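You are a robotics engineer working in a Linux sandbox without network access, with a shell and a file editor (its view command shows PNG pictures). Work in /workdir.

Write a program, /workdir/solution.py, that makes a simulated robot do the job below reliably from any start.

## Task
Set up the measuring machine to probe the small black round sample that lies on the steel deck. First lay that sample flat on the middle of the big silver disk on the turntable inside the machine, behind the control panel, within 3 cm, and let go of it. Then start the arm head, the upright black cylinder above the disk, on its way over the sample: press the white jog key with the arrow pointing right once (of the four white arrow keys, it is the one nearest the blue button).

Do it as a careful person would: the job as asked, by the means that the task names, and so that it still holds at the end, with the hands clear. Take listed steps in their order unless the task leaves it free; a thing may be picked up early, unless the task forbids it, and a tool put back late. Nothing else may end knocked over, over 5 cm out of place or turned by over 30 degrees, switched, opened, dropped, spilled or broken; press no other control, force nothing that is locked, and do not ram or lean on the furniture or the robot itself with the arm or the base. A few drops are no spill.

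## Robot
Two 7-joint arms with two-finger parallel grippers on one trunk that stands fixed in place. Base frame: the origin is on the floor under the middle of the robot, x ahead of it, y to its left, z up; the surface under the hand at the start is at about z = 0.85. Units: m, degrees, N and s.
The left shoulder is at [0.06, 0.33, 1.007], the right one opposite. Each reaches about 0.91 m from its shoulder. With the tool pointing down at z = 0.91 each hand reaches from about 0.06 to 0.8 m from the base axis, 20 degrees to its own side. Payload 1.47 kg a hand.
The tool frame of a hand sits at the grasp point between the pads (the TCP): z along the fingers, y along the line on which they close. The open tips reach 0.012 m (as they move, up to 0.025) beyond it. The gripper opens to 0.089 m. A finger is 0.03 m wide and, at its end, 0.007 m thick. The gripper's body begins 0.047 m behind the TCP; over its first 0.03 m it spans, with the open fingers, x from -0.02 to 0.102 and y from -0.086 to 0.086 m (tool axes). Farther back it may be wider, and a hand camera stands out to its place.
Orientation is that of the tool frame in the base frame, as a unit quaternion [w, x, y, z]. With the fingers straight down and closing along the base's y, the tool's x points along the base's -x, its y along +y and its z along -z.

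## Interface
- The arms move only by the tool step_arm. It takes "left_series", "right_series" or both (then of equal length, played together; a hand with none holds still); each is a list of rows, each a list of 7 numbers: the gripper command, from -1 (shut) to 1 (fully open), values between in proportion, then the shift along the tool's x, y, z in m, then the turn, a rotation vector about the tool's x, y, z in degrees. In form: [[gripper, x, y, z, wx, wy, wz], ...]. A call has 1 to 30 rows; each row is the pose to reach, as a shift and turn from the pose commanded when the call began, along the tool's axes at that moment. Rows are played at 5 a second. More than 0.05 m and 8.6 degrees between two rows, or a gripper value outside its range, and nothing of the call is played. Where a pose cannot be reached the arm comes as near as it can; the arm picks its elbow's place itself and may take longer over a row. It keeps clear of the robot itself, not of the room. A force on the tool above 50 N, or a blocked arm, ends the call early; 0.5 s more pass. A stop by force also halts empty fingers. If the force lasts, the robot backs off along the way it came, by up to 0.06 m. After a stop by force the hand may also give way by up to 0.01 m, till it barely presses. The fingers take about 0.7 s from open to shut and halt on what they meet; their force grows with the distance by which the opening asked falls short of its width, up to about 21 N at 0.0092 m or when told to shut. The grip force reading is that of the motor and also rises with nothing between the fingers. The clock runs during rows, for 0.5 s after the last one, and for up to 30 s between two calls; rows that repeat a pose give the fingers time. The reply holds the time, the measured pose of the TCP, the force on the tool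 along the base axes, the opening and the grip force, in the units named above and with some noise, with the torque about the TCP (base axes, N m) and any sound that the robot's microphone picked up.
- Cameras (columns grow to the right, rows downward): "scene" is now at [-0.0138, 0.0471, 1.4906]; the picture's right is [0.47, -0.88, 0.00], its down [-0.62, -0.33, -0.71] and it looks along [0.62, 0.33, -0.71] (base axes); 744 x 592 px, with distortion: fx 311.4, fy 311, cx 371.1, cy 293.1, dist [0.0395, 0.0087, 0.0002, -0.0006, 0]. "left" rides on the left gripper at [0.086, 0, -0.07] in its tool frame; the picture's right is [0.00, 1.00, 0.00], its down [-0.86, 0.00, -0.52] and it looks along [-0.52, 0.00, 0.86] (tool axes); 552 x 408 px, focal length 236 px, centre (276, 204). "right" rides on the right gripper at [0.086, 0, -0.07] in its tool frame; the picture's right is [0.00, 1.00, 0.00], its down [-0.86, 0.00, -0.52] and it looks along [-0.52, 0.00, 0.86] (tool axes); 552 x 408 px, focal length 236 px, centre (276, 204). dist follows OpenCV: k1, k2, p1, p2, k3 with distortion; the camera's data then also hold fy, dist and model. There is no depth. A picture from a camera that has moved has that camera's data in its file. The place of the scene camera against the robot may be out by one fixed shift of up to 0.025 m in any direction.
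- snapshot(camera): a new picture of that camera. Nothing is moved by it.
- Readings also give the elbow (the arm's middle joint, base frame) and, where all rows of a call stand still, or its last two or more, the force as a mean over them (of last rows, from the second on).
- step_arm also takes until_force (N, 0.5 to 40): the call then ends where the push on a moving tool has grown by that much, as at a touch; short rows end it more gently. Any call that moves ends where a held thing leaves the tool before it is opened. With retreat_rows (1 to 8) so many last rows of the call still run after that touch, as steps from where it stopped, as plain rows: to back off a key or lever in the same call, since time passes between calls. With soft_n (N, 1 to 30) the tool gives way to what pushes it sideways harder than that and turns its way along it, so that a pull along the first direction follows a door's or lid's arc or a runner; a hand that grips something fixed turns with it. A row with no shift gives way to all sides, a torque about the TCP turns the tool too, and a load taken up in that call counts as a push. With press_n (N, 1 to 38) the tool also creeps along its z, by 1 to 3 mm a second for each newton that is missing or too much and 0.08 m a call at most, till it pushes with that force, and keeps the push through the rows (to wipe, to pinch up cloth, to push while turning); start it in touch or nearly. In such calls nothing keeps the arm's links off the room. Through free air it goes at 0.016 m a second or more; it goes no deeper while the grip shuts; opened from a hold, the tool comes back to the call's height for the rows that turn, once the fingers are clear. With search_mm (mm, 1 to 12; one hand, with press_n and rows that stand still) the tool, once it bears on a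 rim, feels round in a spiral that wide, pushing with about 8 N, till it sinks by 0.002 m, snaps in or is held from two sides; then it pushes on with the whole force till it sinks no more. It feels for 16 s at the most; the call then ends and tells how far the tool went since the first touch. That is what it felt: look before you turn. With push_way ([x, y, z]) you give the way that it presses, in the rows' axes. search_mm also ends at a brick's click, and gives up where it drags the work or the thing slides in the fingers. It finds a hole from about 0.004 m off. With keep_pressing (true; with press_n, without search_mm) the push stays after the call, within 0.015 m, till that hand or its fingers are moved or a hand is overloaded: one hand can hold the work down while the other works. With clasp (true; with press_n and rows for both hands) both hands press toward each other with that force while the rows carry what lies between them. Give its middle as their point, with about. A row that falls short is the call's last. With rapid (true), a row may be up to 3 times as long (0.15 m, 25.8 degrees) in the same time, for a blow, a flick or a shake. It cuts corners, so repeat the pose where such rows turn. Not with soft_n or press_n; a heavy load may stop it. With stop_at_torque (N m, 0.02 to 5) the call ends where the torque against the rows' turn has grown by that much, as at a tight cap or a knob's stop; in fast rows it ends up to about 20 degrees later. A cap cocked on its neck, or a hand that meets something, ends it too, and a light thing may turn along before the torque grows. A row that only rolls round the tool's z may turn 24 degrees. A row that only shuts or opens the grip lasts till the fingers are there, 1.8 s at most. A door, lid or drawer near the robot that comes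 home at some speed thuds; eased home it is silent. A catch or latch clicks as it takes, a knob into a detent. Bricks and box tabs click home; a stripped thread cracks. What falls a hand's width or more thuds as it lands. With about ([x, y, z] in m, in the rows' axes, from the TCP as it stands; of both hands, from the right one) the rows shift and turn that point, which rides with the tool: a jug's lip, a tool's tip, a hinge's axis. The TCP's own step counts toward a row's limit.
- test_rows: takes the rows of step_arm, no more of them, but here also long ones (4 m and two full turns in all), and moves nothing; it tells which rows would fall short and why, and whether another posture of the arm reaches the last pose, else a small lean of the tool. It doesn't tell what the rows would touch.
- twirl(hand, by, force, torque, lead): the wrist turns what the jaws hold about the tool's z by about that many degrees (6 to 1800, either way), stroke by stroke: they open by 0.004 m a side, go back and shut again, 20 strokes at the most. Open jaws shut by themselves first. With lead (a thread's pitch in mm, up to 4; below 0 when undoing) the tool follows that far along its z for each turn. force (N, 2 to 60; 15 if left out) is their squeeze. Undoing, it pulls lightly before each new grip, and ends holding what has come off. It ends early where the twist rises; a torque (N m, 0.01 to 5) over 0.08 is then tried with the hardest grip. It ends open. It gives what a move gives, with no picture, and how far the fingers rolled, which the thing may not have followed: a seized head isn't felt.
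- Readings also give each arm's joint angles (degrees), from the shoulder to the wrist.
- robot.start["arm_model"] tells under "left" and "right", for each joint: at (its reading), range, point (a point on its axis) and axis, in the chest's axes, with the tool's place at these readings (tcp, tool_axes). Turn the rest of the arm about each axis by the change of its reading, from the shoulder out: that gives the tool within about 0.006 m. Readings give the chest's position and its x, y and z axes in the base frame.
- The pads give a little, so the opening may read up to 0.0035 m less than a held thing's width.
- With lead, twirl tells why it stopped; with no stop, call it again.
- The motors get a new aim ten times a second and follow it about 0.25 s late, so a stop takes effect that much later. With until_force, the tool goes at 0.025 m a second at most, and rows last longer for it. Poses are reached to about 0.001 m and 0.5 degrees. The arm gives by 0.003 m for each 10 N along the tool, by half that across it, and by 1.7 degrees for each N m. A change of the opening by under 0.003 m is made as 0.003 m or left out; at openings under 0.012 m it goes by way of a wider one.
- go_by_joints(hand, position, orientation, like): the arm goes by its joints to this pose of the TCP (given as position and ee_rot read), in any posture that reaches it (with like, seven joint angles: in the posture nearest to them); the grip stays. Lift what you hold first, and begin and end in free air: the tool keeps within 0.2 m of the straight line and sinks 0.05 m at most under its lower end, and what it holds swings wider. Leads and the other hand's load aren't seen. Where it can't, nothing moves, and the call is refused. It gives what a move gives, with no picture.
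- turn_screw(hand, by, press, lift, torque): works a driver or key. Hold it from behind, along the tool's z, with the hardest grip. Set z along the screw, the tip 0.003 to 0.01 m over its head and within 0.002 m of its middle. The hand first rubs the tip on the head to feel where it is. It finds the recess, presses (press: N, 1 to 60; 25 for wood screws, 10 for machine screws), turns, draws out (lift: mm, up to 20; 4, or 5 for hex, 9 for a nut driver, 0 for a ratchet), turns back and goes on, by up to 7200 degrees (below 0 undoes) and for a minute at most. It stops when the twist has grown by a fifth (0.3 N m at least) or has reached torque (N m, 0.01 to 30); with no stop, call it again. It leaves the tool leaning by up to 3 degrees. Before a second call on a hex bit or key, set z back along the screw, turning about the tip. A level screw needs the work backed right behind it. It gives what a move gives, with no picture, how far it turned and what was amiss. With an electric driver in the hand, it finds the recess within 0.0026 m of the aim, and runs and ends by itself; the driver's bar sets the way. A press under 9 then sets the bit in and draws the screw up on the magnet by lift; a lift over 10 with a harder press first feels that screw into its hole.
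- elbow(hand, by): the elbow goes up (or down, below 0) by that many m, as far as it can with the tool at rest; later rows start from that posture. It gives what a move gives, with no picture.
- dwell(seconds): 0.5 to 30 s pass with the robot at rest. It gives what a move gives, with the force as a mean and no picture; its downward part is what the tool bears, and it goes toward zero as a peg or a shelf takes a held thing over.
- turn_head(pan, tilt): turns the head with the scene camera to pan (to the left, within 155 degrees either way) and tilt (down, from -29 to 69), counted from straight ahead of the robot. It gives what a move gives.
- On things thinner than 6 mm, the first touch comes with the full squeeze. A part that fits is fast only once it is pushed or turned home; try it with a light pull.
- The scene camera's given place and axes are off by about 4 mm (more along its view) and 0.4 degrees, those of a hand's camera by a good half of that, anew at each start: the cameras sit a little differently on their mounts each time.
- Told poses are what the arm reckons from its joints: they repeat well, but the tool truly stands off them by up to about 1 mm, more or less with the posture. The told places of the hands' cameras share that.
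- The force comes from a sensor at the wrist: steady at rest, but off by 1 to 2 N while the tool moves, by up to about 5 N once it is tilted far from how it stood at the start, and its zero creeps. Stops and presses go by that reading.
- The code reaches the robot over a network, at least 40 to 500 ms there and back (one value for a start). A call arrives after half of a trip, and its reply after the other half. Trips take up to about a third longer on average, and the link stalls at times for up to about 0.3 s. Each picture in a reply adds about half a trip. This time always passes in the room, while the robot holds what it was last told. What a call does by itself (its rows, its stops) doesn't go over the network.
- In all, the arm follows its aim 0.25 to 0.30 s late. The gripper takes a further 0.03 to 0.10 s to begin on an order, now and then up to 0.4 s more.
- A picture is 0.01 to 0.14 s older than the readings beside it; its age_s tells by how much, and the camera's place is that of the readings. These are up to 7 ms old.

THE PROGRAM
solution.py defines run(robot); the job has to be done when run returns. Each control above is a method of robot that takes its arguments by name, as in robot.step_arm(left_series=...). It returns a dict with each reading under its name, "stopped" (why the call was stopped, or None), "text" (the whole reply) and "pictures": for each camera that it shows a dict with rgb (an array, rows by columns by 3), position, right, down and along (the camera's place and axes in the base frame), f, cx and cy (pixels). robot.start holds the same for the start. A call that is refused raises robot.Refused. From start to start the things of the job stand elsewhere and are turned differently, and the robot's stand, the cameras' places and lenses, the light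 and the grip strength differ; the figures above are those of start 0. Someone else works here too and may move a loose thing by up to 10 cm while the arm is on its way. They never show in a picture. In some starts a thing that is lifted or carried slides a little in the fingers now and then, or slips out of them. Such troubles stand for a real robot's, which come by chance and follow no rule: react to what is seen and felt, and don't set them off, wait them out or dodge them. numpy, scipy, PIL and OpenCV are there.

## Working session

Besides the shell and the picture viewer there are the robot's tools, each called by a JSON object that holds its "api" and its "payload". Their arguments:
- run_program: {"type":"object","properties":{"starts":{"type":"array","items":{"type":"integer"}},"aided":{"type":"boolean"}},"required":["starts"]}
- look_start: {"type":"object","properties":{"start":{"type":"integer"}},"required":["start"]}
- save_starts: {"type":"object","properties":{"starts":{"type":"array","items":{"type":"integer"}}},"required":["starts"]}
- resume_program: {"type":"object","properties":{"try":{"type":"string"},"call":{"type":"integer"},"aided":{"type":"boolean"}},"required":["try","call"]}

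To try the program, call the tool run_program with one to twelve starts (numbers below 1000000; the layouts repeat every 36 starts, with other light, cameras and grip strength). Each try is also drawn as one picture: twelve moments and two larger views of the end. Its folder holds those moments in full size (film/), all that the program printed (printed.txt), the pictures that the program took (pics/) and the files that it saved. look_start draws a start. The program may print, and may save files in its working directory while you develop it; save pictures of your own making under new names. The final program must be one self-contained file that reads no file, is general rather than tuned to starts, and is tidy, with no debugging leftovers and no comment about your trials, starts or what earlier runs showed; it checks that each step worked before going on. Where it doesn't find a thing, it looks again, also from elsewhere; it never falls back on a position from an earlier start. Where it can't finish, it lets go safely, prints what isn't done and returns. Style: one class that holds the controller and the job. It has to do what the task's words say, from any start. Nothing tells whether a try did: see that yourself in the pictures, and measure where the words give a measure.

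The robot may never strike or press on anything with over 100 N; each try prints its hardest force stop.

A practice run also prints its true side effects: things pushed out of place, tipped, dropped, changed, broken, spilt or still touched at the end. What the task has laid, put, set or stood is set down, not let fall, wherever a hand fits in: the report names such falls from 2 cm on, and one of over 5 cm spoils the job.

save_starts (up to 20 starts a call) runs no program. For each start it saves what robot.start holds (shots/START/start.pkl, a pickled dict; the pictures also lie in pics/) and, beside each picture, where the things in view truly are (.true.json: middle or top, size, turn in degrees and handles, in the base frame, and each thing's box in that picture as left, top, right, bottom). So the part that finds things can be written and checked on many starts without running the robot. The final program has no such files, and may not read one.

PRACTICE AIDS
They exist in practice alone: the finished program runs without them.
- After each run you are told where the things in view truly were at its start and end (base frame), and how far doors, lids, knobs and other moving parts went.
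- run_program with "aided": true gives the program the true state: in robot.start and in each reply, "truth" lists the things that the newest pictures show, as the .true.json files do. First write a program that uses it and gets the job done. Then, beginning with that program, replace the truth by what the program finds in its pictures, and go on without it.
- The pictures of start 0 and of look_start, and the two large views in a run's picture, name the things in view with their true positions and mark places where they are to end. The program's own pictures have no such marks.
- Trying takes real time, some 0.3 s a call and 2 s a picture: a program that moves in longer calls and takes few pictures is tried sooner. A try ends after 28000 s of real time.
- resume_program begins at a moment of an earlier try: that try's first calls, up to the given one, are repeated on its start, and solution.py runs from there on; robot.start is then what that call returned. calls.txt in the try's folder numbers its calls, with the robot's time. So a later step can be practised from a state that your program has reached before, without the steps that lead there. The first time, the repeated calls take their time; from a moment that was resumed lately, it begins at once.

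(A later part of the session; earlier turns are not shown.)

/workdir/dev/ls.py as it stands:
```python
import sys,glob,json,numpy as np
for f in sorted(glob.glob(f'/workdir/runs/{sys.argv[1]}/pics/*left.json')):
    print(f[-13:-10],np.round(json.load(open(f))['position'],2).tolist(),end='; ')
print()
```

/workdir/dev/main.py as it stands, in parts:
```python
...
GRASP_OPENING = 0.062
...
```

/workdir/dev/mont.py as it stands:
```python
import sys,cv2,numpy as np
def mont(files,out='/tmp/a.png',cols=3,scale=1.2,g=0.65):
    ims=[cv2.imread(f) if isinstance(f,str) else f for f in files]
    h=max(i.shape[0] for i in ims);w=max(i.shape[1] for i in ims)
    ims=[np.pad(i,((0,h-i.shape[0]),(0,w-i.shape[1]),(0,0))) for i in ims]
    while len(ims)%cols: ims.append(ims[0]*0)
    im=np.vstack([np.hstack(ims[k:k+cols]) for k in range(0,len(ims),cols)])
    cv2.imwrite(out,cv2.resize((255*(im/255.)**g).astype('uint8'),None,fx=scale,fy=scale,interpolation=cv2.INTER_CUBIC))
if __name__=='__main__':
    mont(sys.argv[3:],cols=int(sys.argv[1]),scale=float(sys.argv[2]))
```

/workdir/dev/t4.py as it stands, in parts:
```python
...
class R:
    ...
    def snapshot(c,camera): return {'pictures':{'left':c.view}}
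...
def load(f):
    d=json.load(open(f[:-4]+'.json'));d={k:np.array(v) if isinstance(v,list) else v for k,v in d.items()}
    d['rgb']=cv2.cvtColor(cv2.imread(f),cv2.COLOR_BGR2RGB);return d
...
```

{"api": "run_program", "payload": {"starts": [8,9,11,12,13,14]}}

```text
start 8: the program ran to its end; ended at 80 s after 54 calls; force stops 0; side effects: none; picture: runs/015_start8/film.png
truly, at the start (base frame, m): graphite sample middle [0.378, 0.078, 0.857], turned -6.0 degrees; middle of the circular disk top [0.9, 0.182, 0.998], turned -90.0 degrees; jog right key middle [0.472, 0.178, 0.885], slid to -0.0 (shut 0.0, open 0.002); scan key middle [0.468, -0.035, 0.885], slid to -0.0 (shut 0.0, open 0.002); measure key middle [0.468, 0.015, 0.885], slid to -0.0 (shut 0.0, open 0.002); emergency stop middle [0.547, -0.028, 0.905], slid to -0.0 (shut 0.0, open 0.006); zero key middle [0.468, 0.065, 0.885], slid to -0.0 (shut 0.0, open 0.002); alumina sample middle [0.477, -0.189, 0.859], turned -90.0 degrees; speed dial middle [0.487, 0.312, 0.89], turned to 60.0 degrees (shut 0.0, open 120.0); jog left key middle [0.472, 0.25, 0.885], slid to -0.0 (shut 0.0, open 0.002); home key middle [0.468, 0.115, 0.885], slid to -0.0 (shut 0.0, open 0.002); jog down key middle [0.454, 0.214, 0.885], slid to -0.0 (shut 0.0, open 0.002); spray bottle trigger middle [0.54, -0.353, 1.075], turned to -0.0 degrees (shut 0.0, open 20.0); steel sample middle [0.539, -0.158, 0.858], turned -90.0 degrees; axis dial middle [0.487, 0.408, 0.89], turned to 0.0 degrees (shut 0.0, open 120.0); jog up key middle [0.493, 0.214, 0.885], slid to -0.0 (shut 0.0, open 0.002)
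truly, at the end (base frame, m): graphite sample middle [0.902, 0.179, 1.005], turned 33.0 degrees; middle of the circular disk top [0.9, 0.182, 0.998], turned -90.0 degrees; jog right key middle [0.472, 0.178, 0.885], slid to -0.0 (shut 0.0, open 0.002); jog down key middle [0.454, 0.214, 0.885], slid to -0.0 (shut 0.0, open 0.002); jog left key middle [0.472, 0.25, 0.885], slid to -0.0 (shut 0.0, open 0.002); jog up key middle [0.493, 0.214, 0.885], slid to -0.0 (shut 0.0, open 0.002); speed dial middle [0.487, 0.312, 0.89], turned to 60.0 degrees (shut 0.0, open 120.0); home key middle [0.468, 0.115, 0.885], slid to -0.0 (shut 0.0, open 0.002); zero key middle [0.468, 0.065, 0.885], slid to -0.0 (shut 0.0, open 0.002); spray bottle trigger middle [0.54, -0.353, 1.075], turned to -0.0 degrees (shut 0.0, open 20.0); axis dial middle [0.487, 0.408, 0.89], turned to 0.0 degrees (shut 0.0, open 120.0); measure key middle [0.468, 0.015, 0.885], slid to -0.0 (shut 0.0, open 0.002); mains switch middle [0.557, 0.405, 0.89], turned to 90.0 degrees (shut 0.0, open 90.0); scan key middle [0.468, -0.035, 0.885], slid to -0.0 (shut 0.0, open 0.002); emergency stop middle [0.547, -0.028, 0.905], slid to -0.0 (shut 0.0, open 0.006); front disk clamp middle [0.738, 0.189, 1.002], turned to 0.0 degrees (shut 0.0, open 90.0)
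truly, parts that move: jog right key slides from 0 (shut) to 2 (open) mm: -0 at the start, -0 to -0 on the way, -0 at the end; scan key slides from 0 (shut) to 2 (open) mm: -0 at the start, -0 to -0 on the way, -0 at the end; measure key slides from 0 (shut) to 2 (open) mm: -0 at the start, -0 to -0 on the way, -0 at the end; emergency stop slides from 0 (shut) to 6 (open) mm: -0 at the start, -0 to -0 on the way, -0 at the end; zero key slides from 0 (shut) to 2 (open) mm: -0 at the start, -0 to -0 on the way, -0 at the end; speed dial turns from 0 (shut) to 120 (open) degrees: 60 at the start, 60 to 60 on the way, 60 at the end; jog left key slides from 0 (shut) to 2 (open) mm: -0 at the start, -0 to -0 on the way, -0 at the end; home key slides from 0 (shut) to 2 (open) mm: -0 at the start, -0 to -0 on the way, -0 at the end
mount [-0.3  2.4  1.8] 0.92
[0.4678 0.1142 0.8869] [0.9018 0.1815 0.9949] 45 [0.378  0.0779 0.8629] 1.0
hover [0.3775 0.0784 0.8629] 0.99 22.4
floor 0.8507 None 0.99
leg [0.377 0.079 0.869] 0.0395 0.0395 31.3
leg [ 0.356 -0.026  0.869] 0.0395 0.0395 32.8
down True [ 0.3589 -0.0259  0.8647] 0.93
hover [ 0.3579 -0.0264  0.8647] 0.99 40.6
floor 0.8511 [ 0.3584 -0.0264  0.8651] 0.91
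leg [ 0.357 -0.026  0.868] 0.0391 0.0391 49.5
leg [0.902 0.179 1.014] 0.0391 0.0391 54.6
down True [0.9031 0.1793 1.0089] 1.0
far [0.9053 0.1785 1.0089] 0.99
key [0.4719 0.1788 0.8869] click 173

start 9: the program ran to its end; ended at 84 s after 54 calls; force stops 0; side effects: none; picture: runs/015_start9/film.png
truly, at the start (base frame, m): graphite sample middle [0.36, 0.103, 0.857], turned 162.0 degrees; middle of the circular disk top [0.9, 0.182, 0.998], turned -90.0 degrees; jog right key middle [0.472, 0.178, 0.885], slid to -0.0 (shut 0.0, open 0.002); scan key middle [0.468, -0.035, 0.885], slid to -0.0 (shut 0.0, open 0.002); spray bottle trigger middle [0.54, -0.353, 1.075], turned to -0.0 degrees (shut 0.0, open 20.0); measure key middle [0.468, 0.015, 0.885], slid to -0.0 (shut 0.0, open 0.002); emergency stop middle [0.547, -0.028, 0.905], slid to -0.0 (shut 0.0, open 0.006); zero key middle [0.468, 0.065, 0.885], slid to -0.0 (shut 0.0, open 0.002); alumina sample middle [0.477, -0.189, 0.859], turned -90.0 degrees; home key middle [0.468, 0.115, 0.885], slid to -0.0 (shut 0.0, open 0.002); steel sample middle [0.539, -0.158, 0.858], turned -90.0 degrees; sample tray middle [0.508, -0.22, 0.854], turned -90.0 degrees; brass sample middle [0.539, -0.22, 0.859], turned -90.0 degrees; jog down key middle [0.454, 0.214, 0.885], slid to -0.0 (shut 0.0, open 0.002); jog left key middle [0.472, 0.25, 0.885], slid to -0.0 (shut 0.0, open 0.002); speed dial middle [0.487, 0.312, 0.89], turned to 60.0 degrees (shut 0.0, open 120.0)
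truly, at the end (base frame, m): graphite sample middle [0.902, 0.183, 1.005], turned -158.0 degrees; middle of the circular disk top [0.9, 0.182, 0.998], turned -90.0 degrees; jog right key middle [0.472, 0.178, 0.885], slid to -0.0 (shut 0.0, open 0.002); jog down key middle [0.454, 0.214, 0.885], slid to -0.0 (shut 0.0, open 0.002); jog left key middle [0.472, 0.25, 0.885], slid to -0.0 (shut 0.0, open 0.002); jog up key middle [0.493, 0.214, 0.885], slid to -0.0 (shut 0.0, open 0.002); home key middle [0.468, 0.115, 0.885], slid to -0.0 (shut 0.0, open 0.002); speed dial middle [0.487, 0.312, 0.89], turned to 60.0 degrees (shut 0.0, open 120.0); zero key middle [0.468, 0.065, 0.885], slid to -0.0 (shut 0.0, open 0.002); spray bottle trigger middle [0.54, -0.353, 1.075], turned to -0.0 degrees (shut 0.0, open 20.0); axis dial middle [0.487, 0.408, 0.89], turned to 0.0 degrees (shut 0.0, open 120.0); measure key middle [0.468, 0.015, 0.885], slid to -0.0 (shut 0.0, open 0.002); mains switch middle [0.557, 0.405, 0.89], turned to 90.0 degrees (shut 0.0, open 90.0); scan key middle [0.468, -0.035, 0.885], slid to -0.0 (shut 0.0, open 0.002); emergency stop middle [0.547, -0.028, 0.905], slid to -0.0 (shut 0.0, open 0.006); front disk clamp middle [0.738, 0.189, 1.002], turned to 0.0 degrees (shut 0.0, open 90.0)
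truly, parts that move: jog right key slides from 0 (shut) to 2 (open) mm: -0 at the start, -0 to -0 on the way, -0 at the end; scan key slides from 0 (shut) to 2 (open) mm: -0 at the start, -0 to -0 on the way, -0 at the end; spray bottle trigger turns from 0 (shut) to 20 (open) degrees: -0 at the start, -0 to -0 on the way, -0 at the end; measure key slides from 0 (shut) to 2 (open) mm: -0 at the start, -0 to -0 on the way, -0 at the end; emergency stop slides from 0 (shut) to 6 (open) mm: -0 at the start, -0 to -0 on the way, -0 at the end; zero key slides from 0 (shut) to 2 (open) mm: -0 at the start, -0 to -0 on the way, -0 at the end; home key slides from 0 (shut) to 2 (open) mm: -0 at the start, -0 to -0 on the way, -0 at the end; jog down key slides from 0 (shut) to 2 (open) mm: -0 at the start, -0 to -0 on the way, -0 at the end
mount [-3.   0.6  2.4] 0.95
[0.4679 0.1159 0.8876] [0.9024 0.1841 0.9936] 45 [0.3601 0.1037 0.8636] 1.0
hover [0.3601 0.1032 0.8636] 1.0 22.9
floor 0.8502 None 1.0
leg [0.36  0.103 0.869] 0.0395 0.0395 32.1
leg [ 0.358 -0.025  0.868] 0.0395 0.0395 33.8
down True [ 0.359  -0.0246  0.8642] 0.97
hover [ 0.359  -0.0251  0.8642] 1.0 42.0
floor 0.8504 [ 0.359  -0.0251  0.8644] 0.91
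leg [ 0.359 -0.025  0.868] 0.0395 0.0395 51.7
leg [0.902 0.183 1.012] 0.0395 0.0395 56.9
down True [0.9026 0.1834 1.0076] 1.0
far [0.9059 0.1841 1.0076] 0.99
key [0.4721 0.1792 0.8876] click 2017

start 11: the program ran to its end; ended at 84 s after 54 calls; force stops 0; side effects: none; picture: runs/015_start11/film.png
truly, at the start (base frame, m): graphite sample middle [0.403, 0.071, 0.857], turned 3.0 degrees; middle of the circular disk top [0.9, 0.182, 0.998], turned -90.0 degrees; jog right key middle [0.472, 0.178, 0.885], slid to -0.0 (shut 0.0, open 0.002); scan key middle [0.468, -0.035, 0.885], slid to -0.0 (shut 0.0, open 0.002); measure key middle [0.468, 0.015, 0.885], slid to -0.0 (shut 0.0, open 0.002); zero key middle [0.468, 0.065, 0.885], slid to -0.0 (shut 0.0, open 0.002); emergency stop middle [0.547, -0.028, 0.905], slid to -0.0 (shut 0.0, open 0.006); home key middle [0.468, 0.115, 0.885], slid to -0.0 (shut 0.0, open 0.002); alumina sample middle [0.477, -0.189, 0.859], turned -90.0 degrees; steel sample middle [0.539, -0.158, 0.858], turned -90.0 degrees; spray bottle trigger middle [0.54, -0.353, 1.075], turned to -0.0 degrees (shut 0.0, open 20.0); jog down key middle [0.454, 0.214, 0.885], slid to -0.0 (shut 0.0, open 0.002); jog left key middle [0.472, 0.25, 0.885], slid to -0.0 (shut 0.0, open 0.002); sample tray middle [0.508, -0.22, 0.854], turned -90.0 degrees; speed dial middle [0.487, 0.312, 0.89], turned to 60.0 degrees (shut 0.0, open 120.0); brass sample middle [0.539, -0.22, 0.859], turned -90.0 degrees
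truly, at the end (base frame, m): graphite sample middle [0.901, 0.182, 1.005], turned 44.0 degrees; middle of the circular disk top [0.9, 0.182, 0.998], turned -90.0 degrees; jog right key middle [0.472, 0.178, 0.885], slid to -0.0 (shut 0.0, open 0.002); jog down key middle [0.454, 0.214, 0.885], slid to -0.0 (shut 0.0, open 0.002); jog left key middle [0.472, 0.25, 0.885], slid to -0.0 (shut 0.0, open 0.002); jog up key middle [0.493, 0.214, 0.885], slid to -0.0 (shut 0.0, open 0.002); speed dial middle [0.487, 0.312, 0.89], turned to 60.0 degrees (shut 0.0, open 120.0); home key middle [0.468, 0.115, 0.885], slid to -0.0 (shut 0.0, open 0.002); zero key middle [0.468, 0.065, 0.885], slid to -0.0 (shut 0.0, open 0.002); spray bottle trigger middle [0.54, -0.353, 1.075], turned to -0.0 degrees (shut 0.0, open 20.0); axis dial middle [0.487, 0.408, 0.89], turned to 0.0 degrees (shut 0.0, open 120.0); measure key middle [0.468, 0.015, 0.885], slid to -0.0 (shut 0.0, open 0.002); mains switch middle [0.557, 0.405, 0.89], turned to 90.0 degrees (shut 0.0, open 90.0); scan key middle [0.468, -0.035, 0.885], slid to -0.0 (shut 0.0, open 0.002); emergency stop middle [0.547, -0.028, 0.905], slid to -0.0 (shut 0.0, open 0.006); front disk clamp middle [0.738, 0.189, 1.002], turned to 0.0 degrees (shut 0.0, open 90.0)
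truly, parts that move: jog right key slides from 0 (shut) to 2 (open) mm: -0 at the start, -0 to -0 on the way, -0 at the end; scan key slides from 0 (shut) to 2 (open) mm: -0 at the start, -0 to -0 on the way, -0 at the end; measure key slides from 0 (shut) to 2 (open) mm: -0 at the start, -0 to -0 on the way, -0 at the end; zero key slides from 0 (shut) to 2 (open) mm: -0 at the start, -0 to -0 on the way, -0 at the end; emergency stop slides from 0 (shut) to 6 (open) mm: -0 at the start, -0 to -0 on the way, -0 at the end; home key slides from 0 (shut) to 2 (open) mm: -0 at the start, -0 to -0 on the way, -0 at the end; spray bottle trigger turns from 0 (shut) to 20 (open) degrees: -0 at the start, -0 to -0 on the way, -0 at the end; jog down key slides from 0 (shut) to 2 (open) mm: -0 at the start, -0 to -0 on the way, -0 at the end
mount [-2.1 -1.5  3.9] 0.95
[0.4683 0.1153 0.888 ] [0.9013 0.1814 0.996 ] 45 [0.4051 0.071  0.864 ] 0.85
hover [0.4026 0.071  0.864 ] 0.99 22.6
floor 0.8506 None 0.99
leg [0.403 0.071 0.869] 0.0397 0.0397 32.8
leg [ 0.358 -0.026  0.869] 0.0397 0.0397 34.3
down True [ 0.3589 -0.026   0.8646] 0.99
hover [ 0.3594 -0.0265  0.8646] 1.0 42.3
floor 0.8507 [ 0.3594 -0.0265  0.8647] 0.96
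leg [ 0.359 -0.026  0.868] 0.0397 0.0397 51.6
leg [0.901 0.182 1.016] 0.0397 0.0397 56.8
down True [0.9017 0.1817 1.01  ] 1.0
far [0.9028 0.1829 1.01  ] 0.99
key [0.4723 0.1786 0.888 ] click 1267

start 12: the program ran to its end; ended at 86 s after 54 calls; force stops 0; side effects: none; picture: runs/015_start12/film.png
truly, at the start (base frame, m): graphite sample middle [0.379, 0.099, 0.857], turned 167.0 degrees; middle of the circular disk top [0.9, 0.182, 0.998], turned -90.0 degrees; jog right key middle [0.472, 0.178, 0.885], slid to -0.0 (shut 0.0, open 0.002); emergency stop middle [0.547, -0.028, 0.905], slid to -0.0 (shut 0.0, open 0.006); scan key middle [0.468, -0.035, 0.885], slid to -0.0 (shut 0.0, open 0.002); measure key middle [0.468, 0.015, 0.885], slid to -0.0 (shut 0.0, open 0.002); zero key middle [0.468, 0.065, 0.885], slid to -0.0 (shut 0.0, open 0.002); home key middle [0.468, 0.115, 0.885], slid to -0.0 (shut 0.0, open 0.002); steel sample middle [0.539, -0.158, 0.858], turned -90.0 degrees; speed dial middle [0.487, 0.312, 0.89], turned to 60.0 degrees (shut 0.0, open 120.0); alumina sample middle [0.477, -0.189, 0.859], turned -90.0 degrees; jog left key middle [0.472, 0.25, 0.885], slid to -0.0 (shut 0.0, open 0.002); jog down key middle [0.454, 0.214, 0.885], slid to -0.0 (shut 0.0, open 0.002); axis dial middle [0.487, 0.408, 0.89], turned to 0.0 degrees (shut 0.0, open 120.0); spray bottle trigger middle [0.54, -0.353, 1.075], turned to -0.0 degrees (shut 0.0, open 20.0); jog up key middle [0.493, 0.214, 0.885], slid to -0.0 (shut 0.0, open 0.002)
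truly, at the end (base frame, m): graphite sample middle [0.9, 0.184, 1.005], turned -153.0 degrees; middle of the circular disk top [0.9, 0.182, 0.998], turned -90.0 degrees; jog right key middle [0.472, 0.178, 0.885], slid to -0.0 (shut 0.0, open 0.002); jog down key middle [0.454, 0.214, 0.885], slid to -0.0 (shut 0.0, open 0.002); jog left key middle [0.472, 0.25, 0.885], slid to -0.0 (shut 0.0, open 0.002); jog up key middle [0.493, 0.214, 0.885], slid to -0.0 (shut 0.0, open 0.002); speed dial middle [0.487, 0.312, 0.89], turned to 60.0 degrees (shut 0.0, open 120.0); home key middle [0.468, 0.115, 0.885], slid to -0.0 (shut 0.0, open 0.002); zero key middle [0.468, 0.065, 0.885], slid to -0.0 (shut 0.0, open 0.002); spray bottle trigger middle [0.54, -0.353, 1.075], turned to -0.0 degrees (shut 0.0, open 20.0); axis dial middle [0.487, 0.408, 0.89], turned to 0.0 degrees (shut 0.0, open 120.0); measure key middle [0.468, 0.015, 0.885], slid to -0.0 (shut 0.0, open 0.002); mains switch middle [0.557, 0.405, 0.89], turned to 90.0 degrees (shut 0.0, open 90.0); scan key middle [0.468, -0.035, 0.885], slid to -0.0 (shut 0.0, open 0.002); emergency stop middle [0.547, -0.028, 0.905], slid to -0.0 (shut 0.0, open 0.006); front disk clamp middle [0.738, 0.189, 1.002], turned to 0.0 degrees (shut 0.0, open 90.0)
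truly, parts that move: jog right key slides from 0 (shut) to 2 (open) mm: -0 at the start, -0 to -0 on the way, -0 at the end; emergency stop slides from 0 (shut) to 6 (open) mm: -0 at the start, -0 to -0 on the way, -0 at the end; scan key slides from 0 (shut) to 2 (open) mm: -0 at the start, -0 to -0 on the way, -0 at the end; measure key slides from 0 (shut) to 2 (open) mm: -0 at the start, -0 to -0 on the way, -0 at the end; zero key slides from 0 (shut) to 2 (open) mm: -0 at the start, -0 to -0 on the way, -0 at the end; home key slides from 0 (shut) to 2 (open) mm: -0 at the start, -0 to -0 on the way, -0 at the end; speed dial turns from 0 (shut) to 120 (open) degrees: 60 at the start, 60 to 60 on the way, 60 at the end; jog left key slides from 0 (shut) to 2 (open) mm: -0 at the start, -0 to -0 on the way, -0 at the end
mount [-3.6  0.9  4.8] 0.88
[0.4674 0.1155 0.8855] [0.9014 0.1829 0.9945] 45 [0.3784 0.0998 0.8615] 0.99
hover [0.3779 0.0988 0.8615] 0.99 23.9
floor 0.8503 None 0.99
leg [0.378 0.1   0.869] 0.0397 0.0397 33.4
leg [ 0.357 -0.026  0.868] 0.0397 0.0397 35.2
down True [ 0.3588 -0.0258  0.8643] 0.95
hover [ 0.3583 -0.0263  0.8643] 0.98 43.6
floor 0.8505 [ 0.3583 -0.0263  0.8645] 0.91
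leg [ 0.358 -0.026  0.868] 0.0397 0.0397 53.3
leg [0.9   0.184 1.014] 0.0397 0.0397 58.5
down True [0.9016 0.1835 1.0085] 1.0
far [0.9039 0.1849 1.0085] 0.85
key [0.4716 0.1781 0.8855] click 190

start 13: the program ran to its end; ended at 88 s after 58 calls; force stops 0; side effects: none; picture: runs/015_start13/film.png
truly, at the start (base frame, m): graphite sample middle [0.351, 0.143, 0.857], turned -163.0 degrees; middle of the circular disk top [0.9, 0.182, 0.998], turned -90.0 degrees; jog right key middle [0.472, 0.178, 0.885], slid to -0.0 (shut 0.0, open 0.002); axis dial middle [0.487, 0.408, 0.89], turned to 0.0 degrees (shut 0.0, open 120.0); speed dial middle [0.487, 0.312, 0.89], turned to 60.0 degrees (shut 0.0, open 120.0); mains switch middle [0.557, 0.405, 0.89], turned to 90.0 degrees (shut 0.0, open 90.0); jog left key middle [0.472, 0.25, 0.885], slid to -0.0 (shut 0.0, open 0.002); jog down key middle [0.454, 0.214, 0.885], slid to -0.0 (shut 0.0, open 0.002); jog up key middle [0.493, 0.214, 0.885], slid to -0.0 (shut 0.0, open 0.002); scan key middle [0.468, -0.035, 0.885], slid to -0.0 (shut 0.0, open 0.002); measure key middle [0.468, 0.015, 0.885], slid to -0.0 (shut 0.0, open 0.002); zero key middle [0.468, 0.065, 0.885], slid to -0.0 (shut 0.0, open 0.002); microfibre cloth middle [0.514, 0.622, 0.853], its own corners [[0.449, 0.692, 0.853], [0.446, 0.562, 0.855], [0.575, 0.554, 0.853], [0.578, 0.684, 0.853]], 100% lying open; emergency stop middle [0.547, -0.028, 0.905], slid to -0.0 (shut 0.0, open 0.006); home key middle [0.468, 0.115, 0.885], slid to -0.0 (shut 0.0, open 0.002); front disk clamp middle [0.738, 0.189, 1.002], turned to 0.0 degrees (shut 0.0, open 90.0)
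truly, at the end (base frame, m): graphite sample middle [0.902, 0.178, 1.005], turned -125.0 degrees; middle of the circular disk top [0.9, 0.182, 0.998], turned -90.0 degrees; jog right key middle [0.472, 0.178, 0.885], slid to -0.0 (shut 0.0, open 0.002); jog down key middle [0.454, 0.214, 0.885], slid to -0.0 (shut 0.0, open 0.002); jog left key middle [0.472, 0.25, 0.885], slid to -0.0 (shut 0.0, open 0.002); jog up key middle [0.493, 0.214, 0.885], slid to -0.0 (shut 0.0, open 0.002); speed dial middle [0.487, 0.312, 0.89], turned to 60.0 degrees (shut 0.0, open 120.0); home key middle [0.468, 0.115, 0.885], slid to -0.0 (shut 0.0, open 0.002); zero key middle [0.468, 0.065, 0.885], slid to -0.0 (shut 0.0, open 0.002); spray bottle trigger middle [0.54, -0.353, 1.075], turned to -0.0 degrees (shut 0.0, open 20.0); axis dial middle [0.487, 0.408, 0.89], turned to 0.0 degrees (shut 0.0, open 120.0); measure key middle [0.468, 0.015, 0.885], slid to -0.0 (shut 0.0, open 0.002); mains switch middle [0.557, 0.405, 0.89], turned to 90.0 degrees (shut 0.0, open 90.0); scan key middle [0.468, -0.035, 0.885], slid to -0.0 (shut 0.0, open 0.002); emergency stop middle [0.547, -0.028, 0.905], slid to -0.0 (shut 0.0, open 0.006); front disk clamp middle [0.738, 0.189, 1.002], turned to 0.0 degrees (shut 0.0, open 90.0)
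truly, parts that move: jog right key slides from 0 (shut) to 2 (open) mm: -0 at the start, -0 to -0 on the way, -0 at the end; axis dial turns from 0 (shut) to 120 (open) degrees: 0 at the start, 0 to 0 on the way, 0 at the end; speed dial turns from 0 (shut) to 120 (open) degrees: 60 at the start, 60 to 60 on the way, 60 at the end; mains switch turns from 0 (shut) to 90 (open) degrees: 90 at the start, 90 to 90 on the way, 90 at the end; jog left key slides from 0 (shut) to 2 (open) mm: -0 at the start, -0 to -0 on the way, -0 at the end; jog down key slides from 0 (shut) to 2 (open) mm: -0 at the start, -0 to -0 on the way, -0 at the end; jog up key slides from 0 (shut) to 2 (open) mm: -0 at the start, -0 to -0 on the way, -0 at the end; scan key slides from 0 (shut) to 2 (open) mm: -0 at the start, -0 to -0 on the way, -0 at the end
mount [-0.9  1.8  5.4] 0.91
[0.4681 0.1148 0.8882] [0.9026 0.1807 0.9952] 45 [0.3516 0.1427 0.8642] 1.0
hover [0.4006 0.1107 0.8642] 0.94 22.5
hover [0.4006 0.1102 0.8642] 0.97 26.1
floor 0.8504 None 0.97
leg [0.4   0.11  0.868] 0.0396 0.0396 36.4
leg [ 0.358 -0.026  0.868] 0.0396 0.0396 38.1
down True [ 0.3602 -0.0255  0.8644] 0.92
hover [ 0.3592 -0.0265  0.8644] 0.98 46.4
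floor 0.8507 [ 0.3587 -0.027   0.8647] 0.9
leg [ 0.359 -0.026  0.868] 0.0392 0.0392 55.8
leg [0.903 0.178 1.014] 0.0392 0.0392 60.9
down True [0.9035 0.178  1.0092] 1.0
far [0.9051 0.1782 1.0092] 0.98
key [0.4724 0.1784 0.8882] click 452

start 14: the program ran to its end; ended at 96 s after 59 calls; force stops 0; side effects: none; picture: runs/015_start14/film.png
truly, at the start (base frame, m): graphite sample middle [0.337, 0.099, 0.857], turned 149.0 degrees; middle of the circular disk top [0.9, 0.182, 0.998], turned -90.0 degrees; jog right key middle [0.472, 0.178, 0.885], slid to -0.0 (shut 0.0, open 0.002); jog down key middle [0.454, 0.214, 0.885], slid to -0.0 (shut 0.0, open 0.002); jog left key middle [0.472, 0.25, 0.885], slid to -0.0 (shut 0.0, open 0.002); jog up key middle [0.493, 0.214, 0.885], slid to -0.0 (shut 0.0, open 0.002); speed dial middle [0.487, 0.312, 0.89], turned to 60.0 degrees (shut 0.0, open 120.0); home key middle [0.468, 0.115, 0.885], slid to -0.0 (shut 0.0, open 0.002); scan key middle [0.468, -0.035, 0.885], slid to -0.0 (shut 0.0, open 0.002); measure key middle [0.468, 0.015, 0.885], slid to -0.0 (shut 0.0, open 0.002); zero key middle [0.468, 0.065, 0.885], slid to -0.0 (shut 0.0, open 0.002); axis dial middle [0.487, 0.408, 0.89], turned to 0.0 degrees (shut 0.0, open 120.0); spray bottle trigger middle [0.54, -0.353, 1.075], turned to -0.0 degrees (shut 0.0, open 20.0); emergency stop middle [0.547, -0.028, 0.905], slid to -0.0 (shut 0.0, open 0.006); alumina sample middle [0.477, -0.189, 0.859], turned -90.0 degrees; mains switch middle [0.557, 0.405, 0.89], turned to 90.0 degrees (shut 0.0, open 90.0)
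truly, at the end (base frame, m): graphite sample middle [0.901, 0.181, 1.005], turned -173.0 degrees; middle of the circular disk top [0.9, 0.182, 0.998], turned -90.0 degrees; jog right key middle [0.472, 0.178, 0.885], slid to -0.0 (shut 0.0, open 0.002); jog down key middle [0.454, 0.214, 0.885], slid to -0.0 (shut 0.0, open 0.002); jog left key middle [0.472, 0.25, 0.885], slid to -0.0 (shut 0.0, open 0.002); jog up key middle [0.493, 0.214, 0.885], slid to -0.0 (shut 0.0, open 0.002); speed dial middle [0.487, 0.312, 0.89], turned to 60.0 degrees (shut 0.0, open 120.0); home key middle [0.468, 0.115, 0.885], slid to -0.0 (shut 0.0, open 0.002); zero key middle [0.468, 0.065, 0.885], slid to -0.0 (shut 0.0, open 0.002); spray bottle trigger middle [0.54, -0.353, 1.075], turned to -0.0 degrees (shut 0.0, open 20.0); axis dial middle [0.487, 0.408, 0.89], turned to 0.0 degrees (shut 0.0, open 120.0); measure key middle [0.468, 0.015, 0.885], slid to -0.0 (shut 0.0, open 0.002); mains switch middle [0.557, 0.405, 0.89], turned to 90.0 degrees (shut 0.0, open 90.0); scan key middle [0.468, -0.035, 0.885], slid to -0.0 (shut 0.0, open 0.002); emergency stop middle [0.547, -0.028, 0.905], slid to -0.0 (shut 0.0, open 0.006); front disk clamp middle [0.738, 0.189, 1.002], turned to 0.0 degrees (shut 0.0, open 90.0)
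truly, parts that move: jog right key slides from 0 (shut) to 2 (open) mm: -0 at the start, -0 to -0 on the way, -0 at the end; jog down key slides from 0 (shut) to 2 (open) mm: -0 at the start, -0 to -0 on the way, -0 at the end; jog left key slides from 0 (shut) to 2 (open) mm: -0 at the start, -0 to -0 on the way, -0 at the end; jog up key slides from 0 (shut) to 2 (open) mm: -0 at the start, -0 to -0 on the way, -0 at the end; speed dial turns from 0 (shut) to 120 (open) degrees: 60 at the start, 60 to 60 on the way, 60 at the end; home key slides from 0 (shut) to 2 (open) mm: -0 at the start, -0 to -0 on the way, -0 at the end; scan key slides from 0 (shut) to 2 (open) mm: -0 at the start, -0 to -0 on the way, -0 at the end; measure key slides from 0 (shut) to 2 (open) mm: -0 at the start, -0 to -0 on the way, -0 at the end
mount [-2.7  0.6  3.9] 0.94
[0.4679 0.1155 0.8873] [0.9014 0.1806 0.9973] 45 [0.3368 0.0996 0.8633] 1.0
hover [0.3713 0.0571 0.8633] 0.99 25.5
hover [0.3873 0.0366 0.8633] 1.0 29.7
hover [0.3873 0.0366 0.8633] 1.0 31.1
floor 0.8508 None 1.0
leg [ 0.356 -0.025  0.869] 0.0394 0.0394 42.1
down True [ 0.3583 -0.0243  0.8648] 0.94
hover [ 0.3578 -0.0258  0.8648] 0.99 51.4
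floor 0.8511 [ 0.3578 -0.0258  0.8651] 0.94
leg [ 0.358 -0.025  0.87 ] 0.0394 0.0394 61.7
leg [0.901 0.18  1.013] 0.0394 0.0394 67.0
down True [0.9014 0.18   1.0113] 1.0
far [0.9024 0.1806 1.0113] 0.98
key [0.472  0.1785 0.8873] click 3183
```

View /workdir/runs/015_start14/film.png

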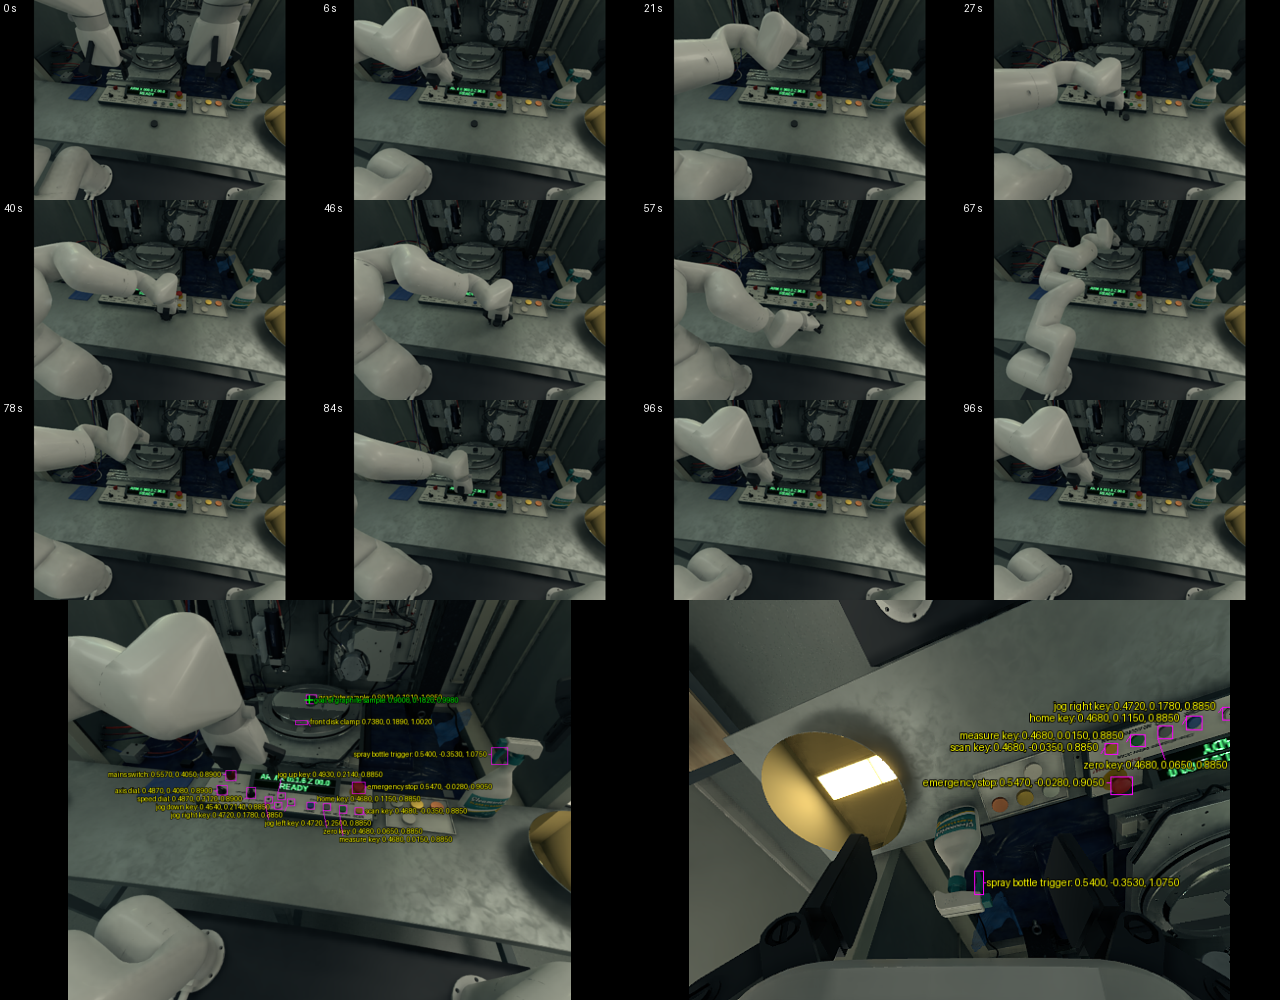

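```bash
cd /workdir; cat runs/015_start14/calls.txt | tail -20; python3 dev/ls.py 015_start14; grep -l "jog right key slides" -r runs --include=*.txt | head; ls runs/015_start14
```

```text
40 61.7 s step_arm
41 67.0 s step_arm
42 69.5 s step_arm
43 70.9 s step_arm
44 72.5 s step_arm
45 72.8 s snapshot
46 75.8 s step_arm
47 76.1 s snapshot
48 77.8 s step_arm
49 80.4 s step_arm
50 80.7 s snapshot
51 82.3 s step_arm
52 83.8 s step_arm
53 87.9 s step_arm
54 89.2 s step_arm
55 90.6 s step_arm
56 90.8 s snapshot
57 92.4 s step_arm
58 93.8 s step_arm
59 95.6 s step_arm
000 [0.23, 0.23, 1.28]; 005 [0.42, 0.22, 1.21]; 007 [0.42, 0.22, 1.21]; 009 [0.42, 0.08, 1.21]; 012 [0.65, 0.21, 1.28]; 014 [0.56, 0.1, 1.31]; 020 [0.42, 0.1, 1.0]; 025 [0.45, 0.06, 1.0]; 027 [0.45, 0.04, 1.01]; 039 [0.44, -0.02, 0.98]; 041 [0.36, -0.03, 1.04]; 046 [0.36, -0.03, 0.99]; 056 [0.9, 0.18, 1.17]; 058 [0.66, 0.21, 1.28]; 062 [0.5, 0.2, 1.08]; 070 [0.5, 0.2, 1.08]; 
calls.txt
film
film.png
pics
printed.txt
solution.py
```

```bash
cd /workdir; python3 dev/mont.py 2 1.2 runs/015_start14/pics/062_left.png runs/015_start14/pics/070_left.png runs/015_start14/pics/056_left.png runs/015_start14/pics/058_left.png
```

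```text
(no output)
```

View /tmp/a.png

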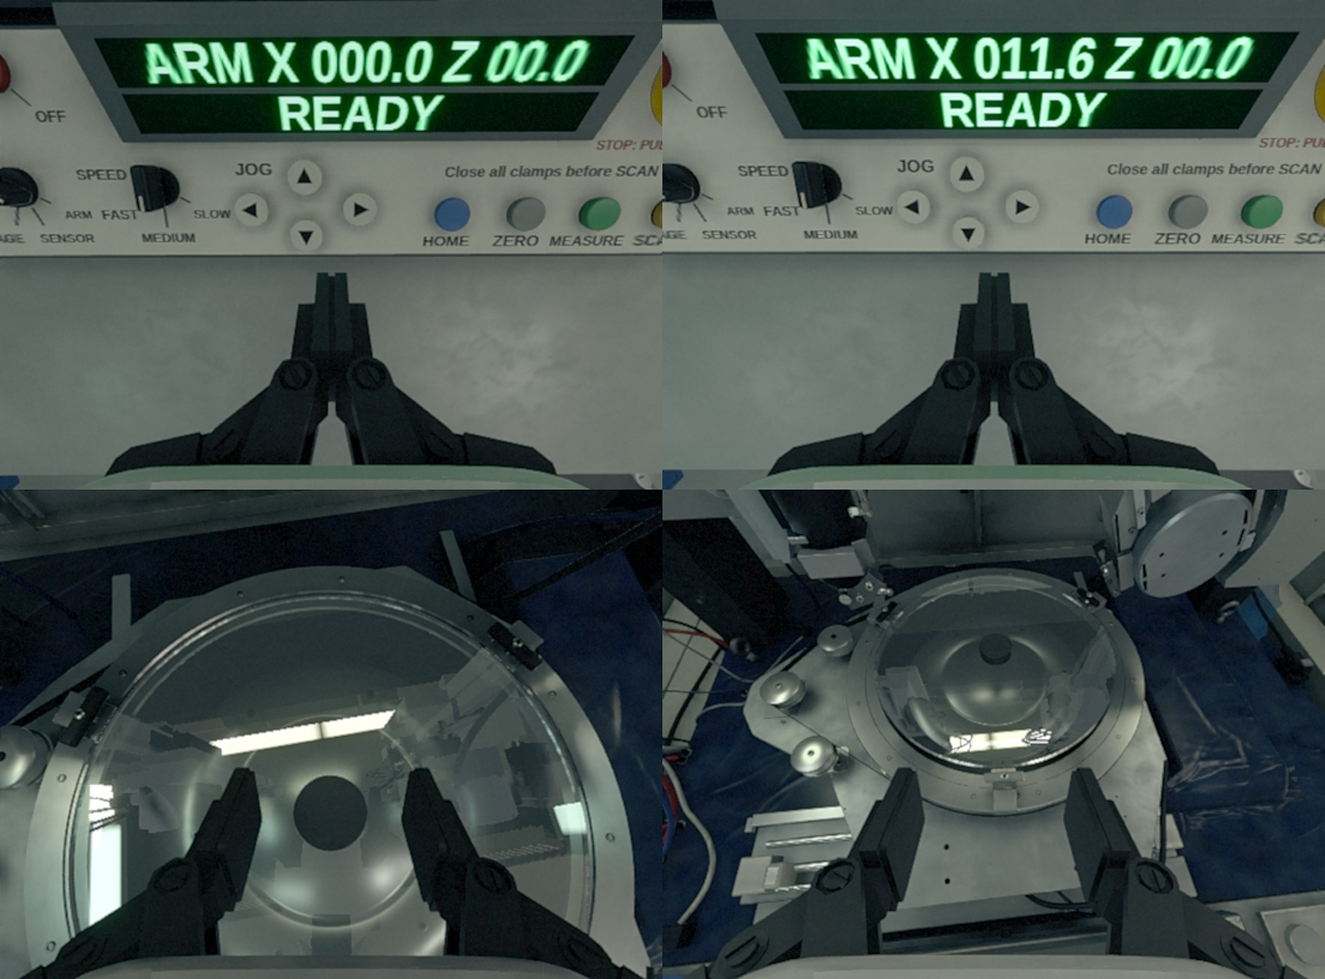

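```bash
cd /workdir; cat runs/013_start7/printed.txt; sed -n 38,70p runs/013_start7/calls.txt; for r in 014_start0 014_start10 014_start3 014_start4 014_start7; do echo == $r; cat runs/$r/printed.txt | tail -n +8; done
```

```text
mount [-0.3  0.6  0.9] 0.95
[0.4695 0.1147 0.8872] [0.903  0.1807 0.9992] 45 [0.4182 0.1459 0.8632] 0.95
hover [0.4157 0.1449 0.8632] 0.94 26.3
floor 0.8512 None 0.94
leg [0.368 0.008 0.869] 0.0392 0.0 37.2
down False [0.3867 0.0556 0.8652] 0.98
hover [0.3872 0.0566 0.8652] 0.98 45.1
floor 0.8511 None 0.98
leg [ 0.359 -0.019  0.869] 0.0392 0.0 55.4
down False [0.3729 0.0068 0.8651] 0.97
hover [0.3739 0.0068 0.8651] 1.0 64.6
floor 0.852 [0.3739 0.0068 0.866 ] 0.9
DROP 0.69 [0.69  0.218 1.029] None stopped in row 5 (left hand): the held thing left the tool; the commanded pose is now the measured one
TRUE [([0.317, 0.197, 0.87], 93)]
down False None 0.33
search None 0.315852
search None 0.3687506
search None 0.3630193
search None 0.32297385
search None 0.34727815
search None 0.42567948
search None 0.31788263
search [0.7559 0.406  0.948 ] 0.72958636
hover None 0.37 129.9
search None 0.44823563
search None 0.45682812
search None 0.5002695
search None 0.3353515
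search None 0.33624446
search None 0.37603673
search None 0.302772
search None 0.3418476
Not done: lay the sample on the middle of the disk; press the jog-right key (the sample was not found).
38 60.4 s step_arm
39 63.2 s step_arm
40 64.6 s step_arm
41 65.0 s snapshot
42 66.5 s step_arm
43 70.2 s step_arm
44 70.5 s snapshot
45 71.8 s step_arm
46 73.5 s step_arm
47 74.8 s step_arm
48 76.6 s step_arm
49 78.0 s step_arm
50 79.9 s dwell
51 80.3 s snapshot
52 82.1 s step_arm
53 83.6 s step_arm
54 83.9 s snapshot
55 85.8 s step_arm
56 87.5 s step_arm
57 89.8 s step_arm
58 90.2 s snapshot
59 92.0 s step_arm
60 92.4 s snapshot
61 95.1 s step_arm
62 95.4 s snapshot
63 98.1 s step_arm
64 98.5 s snapshot
65 102.2 s step_arm
66 102.5 s snapshot
67 106.1 s step_arm
68 106.5 s snapshot
69 112.1 s step_arm
70 112.4 s snapshot
== 014_start0
hover [ 0.3582 -0.0276  0.8644] 0.98 42.7
floor 0.8506 [ 0.3592 -0.0271  0.8646] 0.91
DROP 0.525 [0.525 0.101 0.934] None None
TRUE [([0.491, 0.089, 0.887], 0)]
down False None 0.0
search [0.4905 0.0893 0.8866] 0.8669864
hover [0.4865 0.0893 0.8866] 0.82 73.4
TRUE [([0.491, 0.089, 0.887], 0)]
floor 0.8896 None 0.82
leg [ 0.356 -0.025  0.868] 0.038 0.038 80.7
down True [ 0.3623 -0.0255  0.8646] 0.94
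hover [ 0.3618 -0.0265  0.8646] 0.99 87.5
TRUE [([0.361, -0.025, 0.857], 0)]
floor 0.8506 [ 0.3618 -0.0265  0.8646] 0.87
leg [ 0.362 -0.027  0.868] 0.0393 0.0393 96.7
leg [0.901 0.18  1.015] 0.0393 0.0393 102.6
down True [0.9006 0.1805 1.0101] 1.0
far [0.9014 0.1808 1.0101] 1.0
key [0.4718 0.1783 0.8861] click 2326
== 014_start10
leg [0.383 0.178 0.868] 0.0396 0.0396 44.7
leg [ 0.356 -0.025  0.869] 0.0396 0.0396 46.9
down True [ 0.3576 -0.0257  0.8644] 0.98
hover [ 0.3586 -0.0267  0.8644] 0.99 55.6
floor 0.8505 [ 0.3576 -0.0267  0.8645] 0.78
DROP 0.67 [0.67  0.251 1.021] None None
TRUE [([0.657, 0.24, 0.948], 0)]
down False None 0.0
search [0.6586 0.2402 0.9565] 0.9999569
hover [0.6586 0.2402 0.9565] 1.0 87.5
TRUE [([0.657, 0.24, 0.948], 0)]
floor 0.942 [0.6581 0.2397 0.956 ] 0.99
leg [0.902 0.231 1.014] 0.0396 0.0396 99.7
down True [0.9023 0.2309 1.0096] 1.0
far [0.9037 0.232  1.0096] 1.0
key [0.4722 0.2284 0.8886] click 1125
== 014_start3
floor 0.8504 None 0.98
leg [ 0.357 -0.025  0.869] 0.0391 0.0391 70.2
down True [ 0.3567 -0.0249  0.8644] 0.94
hover [ 0.3587 -0.0259  0.8644] 0.99 80.2
floor 0.8504 [ 0.3582 -0.0259  0.8644] 0.87
DROP 0.445 [0.452 0.047 0.906] None None
TRUE [([0.375, 0.04, 0.857], 180)]
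down False None 0.34
search [0.3756 0.0409 0.8644] 0.9960903
hover [0.3776 0.0394 0.8644] 0.99 118.7
TRUE [([0.375, 0.04, 0.857], 180)]
floor 0.8507 [0.3771 0.0394 0.8647] 0.89
leg [0.377 0.04  0.868] 0.0396 0.0396 131.3
leg [0.905 0.179 1.012] 0.0396 0.0396 136.5
down True [0.9047 0.1803 1.0087] 1.0
far [0.9064 0.1806 1.0087] 0.98
key [0.4722 0.1792 0.8877] click 361
== 014_start4
hover [ 0.3575 -0.0275  0.8645] 0.99 45.2
floor 0.851 [ 0.358  -0.0275  0.865 ] 0.94
DROP 0.745 [0.744 0.208 1.026] None None
TRUE [([0.626, 0.28, 0.881], 0)]
down False None 0.55
search None 0.4902405
search None 0.6371865
search None 0.45516813
search None 0.27727905
search None 0.2982548
search None 0.28421474
search None 0.32429984
search None 0.36951232
Not done: lay the sample on the middle of the disk; press the jog-right key (the sample was not found).
== 014_start7
floor 0.8518 [ 0.3603 -0.0221  0.8658] 0.93
down False [ 0.3641 -0.0174  0.8658] 0.99
hover [ 0.3646 -0.0174  0.8658] 1.0 65.0
floor 0.8518 [ 0.3641 -0.0174  0.8658] 0.9
DROP 0.69 [0.695 0.217 1.028] None None
TRUE [([0.671, 0.217, 0.948], 0)]
down False None 0.4
search None 0.4838847
search None 0.5937309
search [0.6767 0.2158 0.9578] 0.73318756
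hover [0.6737 0.2158 0.9578] 1.0 111.2
TRUE [([0.671, 0.217, 0.948], 0)]
floor 0.943 None 0.0
down False None 0.0
search [0.6708 0.2848 0.9578] 0.8374518
hover [0.6703 0.2853 0.9578] 1.0 139.4
TRUE [([0.668, 0.286, 0.948], 0)]
floor 0.9428 [0.6698 0.2853 0.9568] 0.99
leg [0.903 0.181 1.015] 0.0392 0.0387 153.4
down True [0.9047 0.1807 1.0118] 1.0
far [0.9057 0.1804 1.0118] 0.99
key [0.4729 0.178  0.8868] click 247
```

```bash
cd /workdir; cat > dev/r5.py <<'EOF'

import pickle
class H(ProbeSetup):
    def __init__(self, robot):
        st=pickle.load(open('/workdir/shots/7/start.pkl','rb')) if 'arm_model' not in robot.start else robot.start
        robot.start.setdefault('arm_model', st['arm_model'])
        super().__init__(robot)
        self.opening['left']=GRASP_OPENING
    def make_ready(self): pass
    def calibrate_camera(self): self.mount_error=np.array(MOUNT)/1000
    def find_panel(self):
        self.blue=np.array(BLUE); self.ahead=np.array([1.,0,0]); self.rightward=np.array([0,-1.,0]); self.deck=0.851
        return None
    def find_disk(self): self.disk=np.array(DISK); self.lean=45
    def see_sample_anywhere(self, views):
        self.last_score=0
        return None if views is None else super().see_sample_anywhere(views)
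    def tr(self):
        o=self.robot.snapshot(camera='scene');tr=o['truth'];tr=tr['things'] if isinstance(tr,dict) else tr
        print('TRUE',[(t['centre'],t['tilt']) for t in tr if 'graphite' in t['name']])
    def pick(self,sample):
        self.tr()
        return super().pick(sample)
def run(robot):
    np.set_printoptions(precision=4, suppress=True)
    H(robot).run()
EOF
python3 - <<'EOF'
import pickle
st=pickle.load(open('/workdir/shots/7/start.pkl','rb'))
print(st['arm_model']['left']['point'][0], st['chest position'])
EOF
(cat dev/main.py; echo "MOUNT=[-0.3,0.6,0.9];BLUE=[0.4695,0.1147,0.8872];DISK=[0.903,0.1807,0.9992]"; sed "s#st=pickle.load.*#st={'arm_model':{'left':{'point':[[0.06,0.33,0.0]]}}}#" dev/r5.py) > solution.py; tail -30 solution.py | head -12
```

```text
[0.06, 0.33, 0.0] [-0.0001, -0.0001, 1.0071]
def run(robot):
    np.set_printoptions(precision=4, suppress=True)  # DEV
    ProbeSetup(robot).run()
MOUNT=[-0.3,0.6,0.9];BLUE=[0.4695,0.1147,0.8872];DISK=[0.903,0.1807,0.9992]

import pickle
class H(ProbeSetup):
    def __init__(self, robot):
        st={'arm_model':{'left':{'point':[[0.06,0.33,0.0]]}}}
        robot.start.setdefault('arm_model', st['arm_model'])
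        super().__init__(robot)
        self.opening['left']=GRASP_OPENING
```

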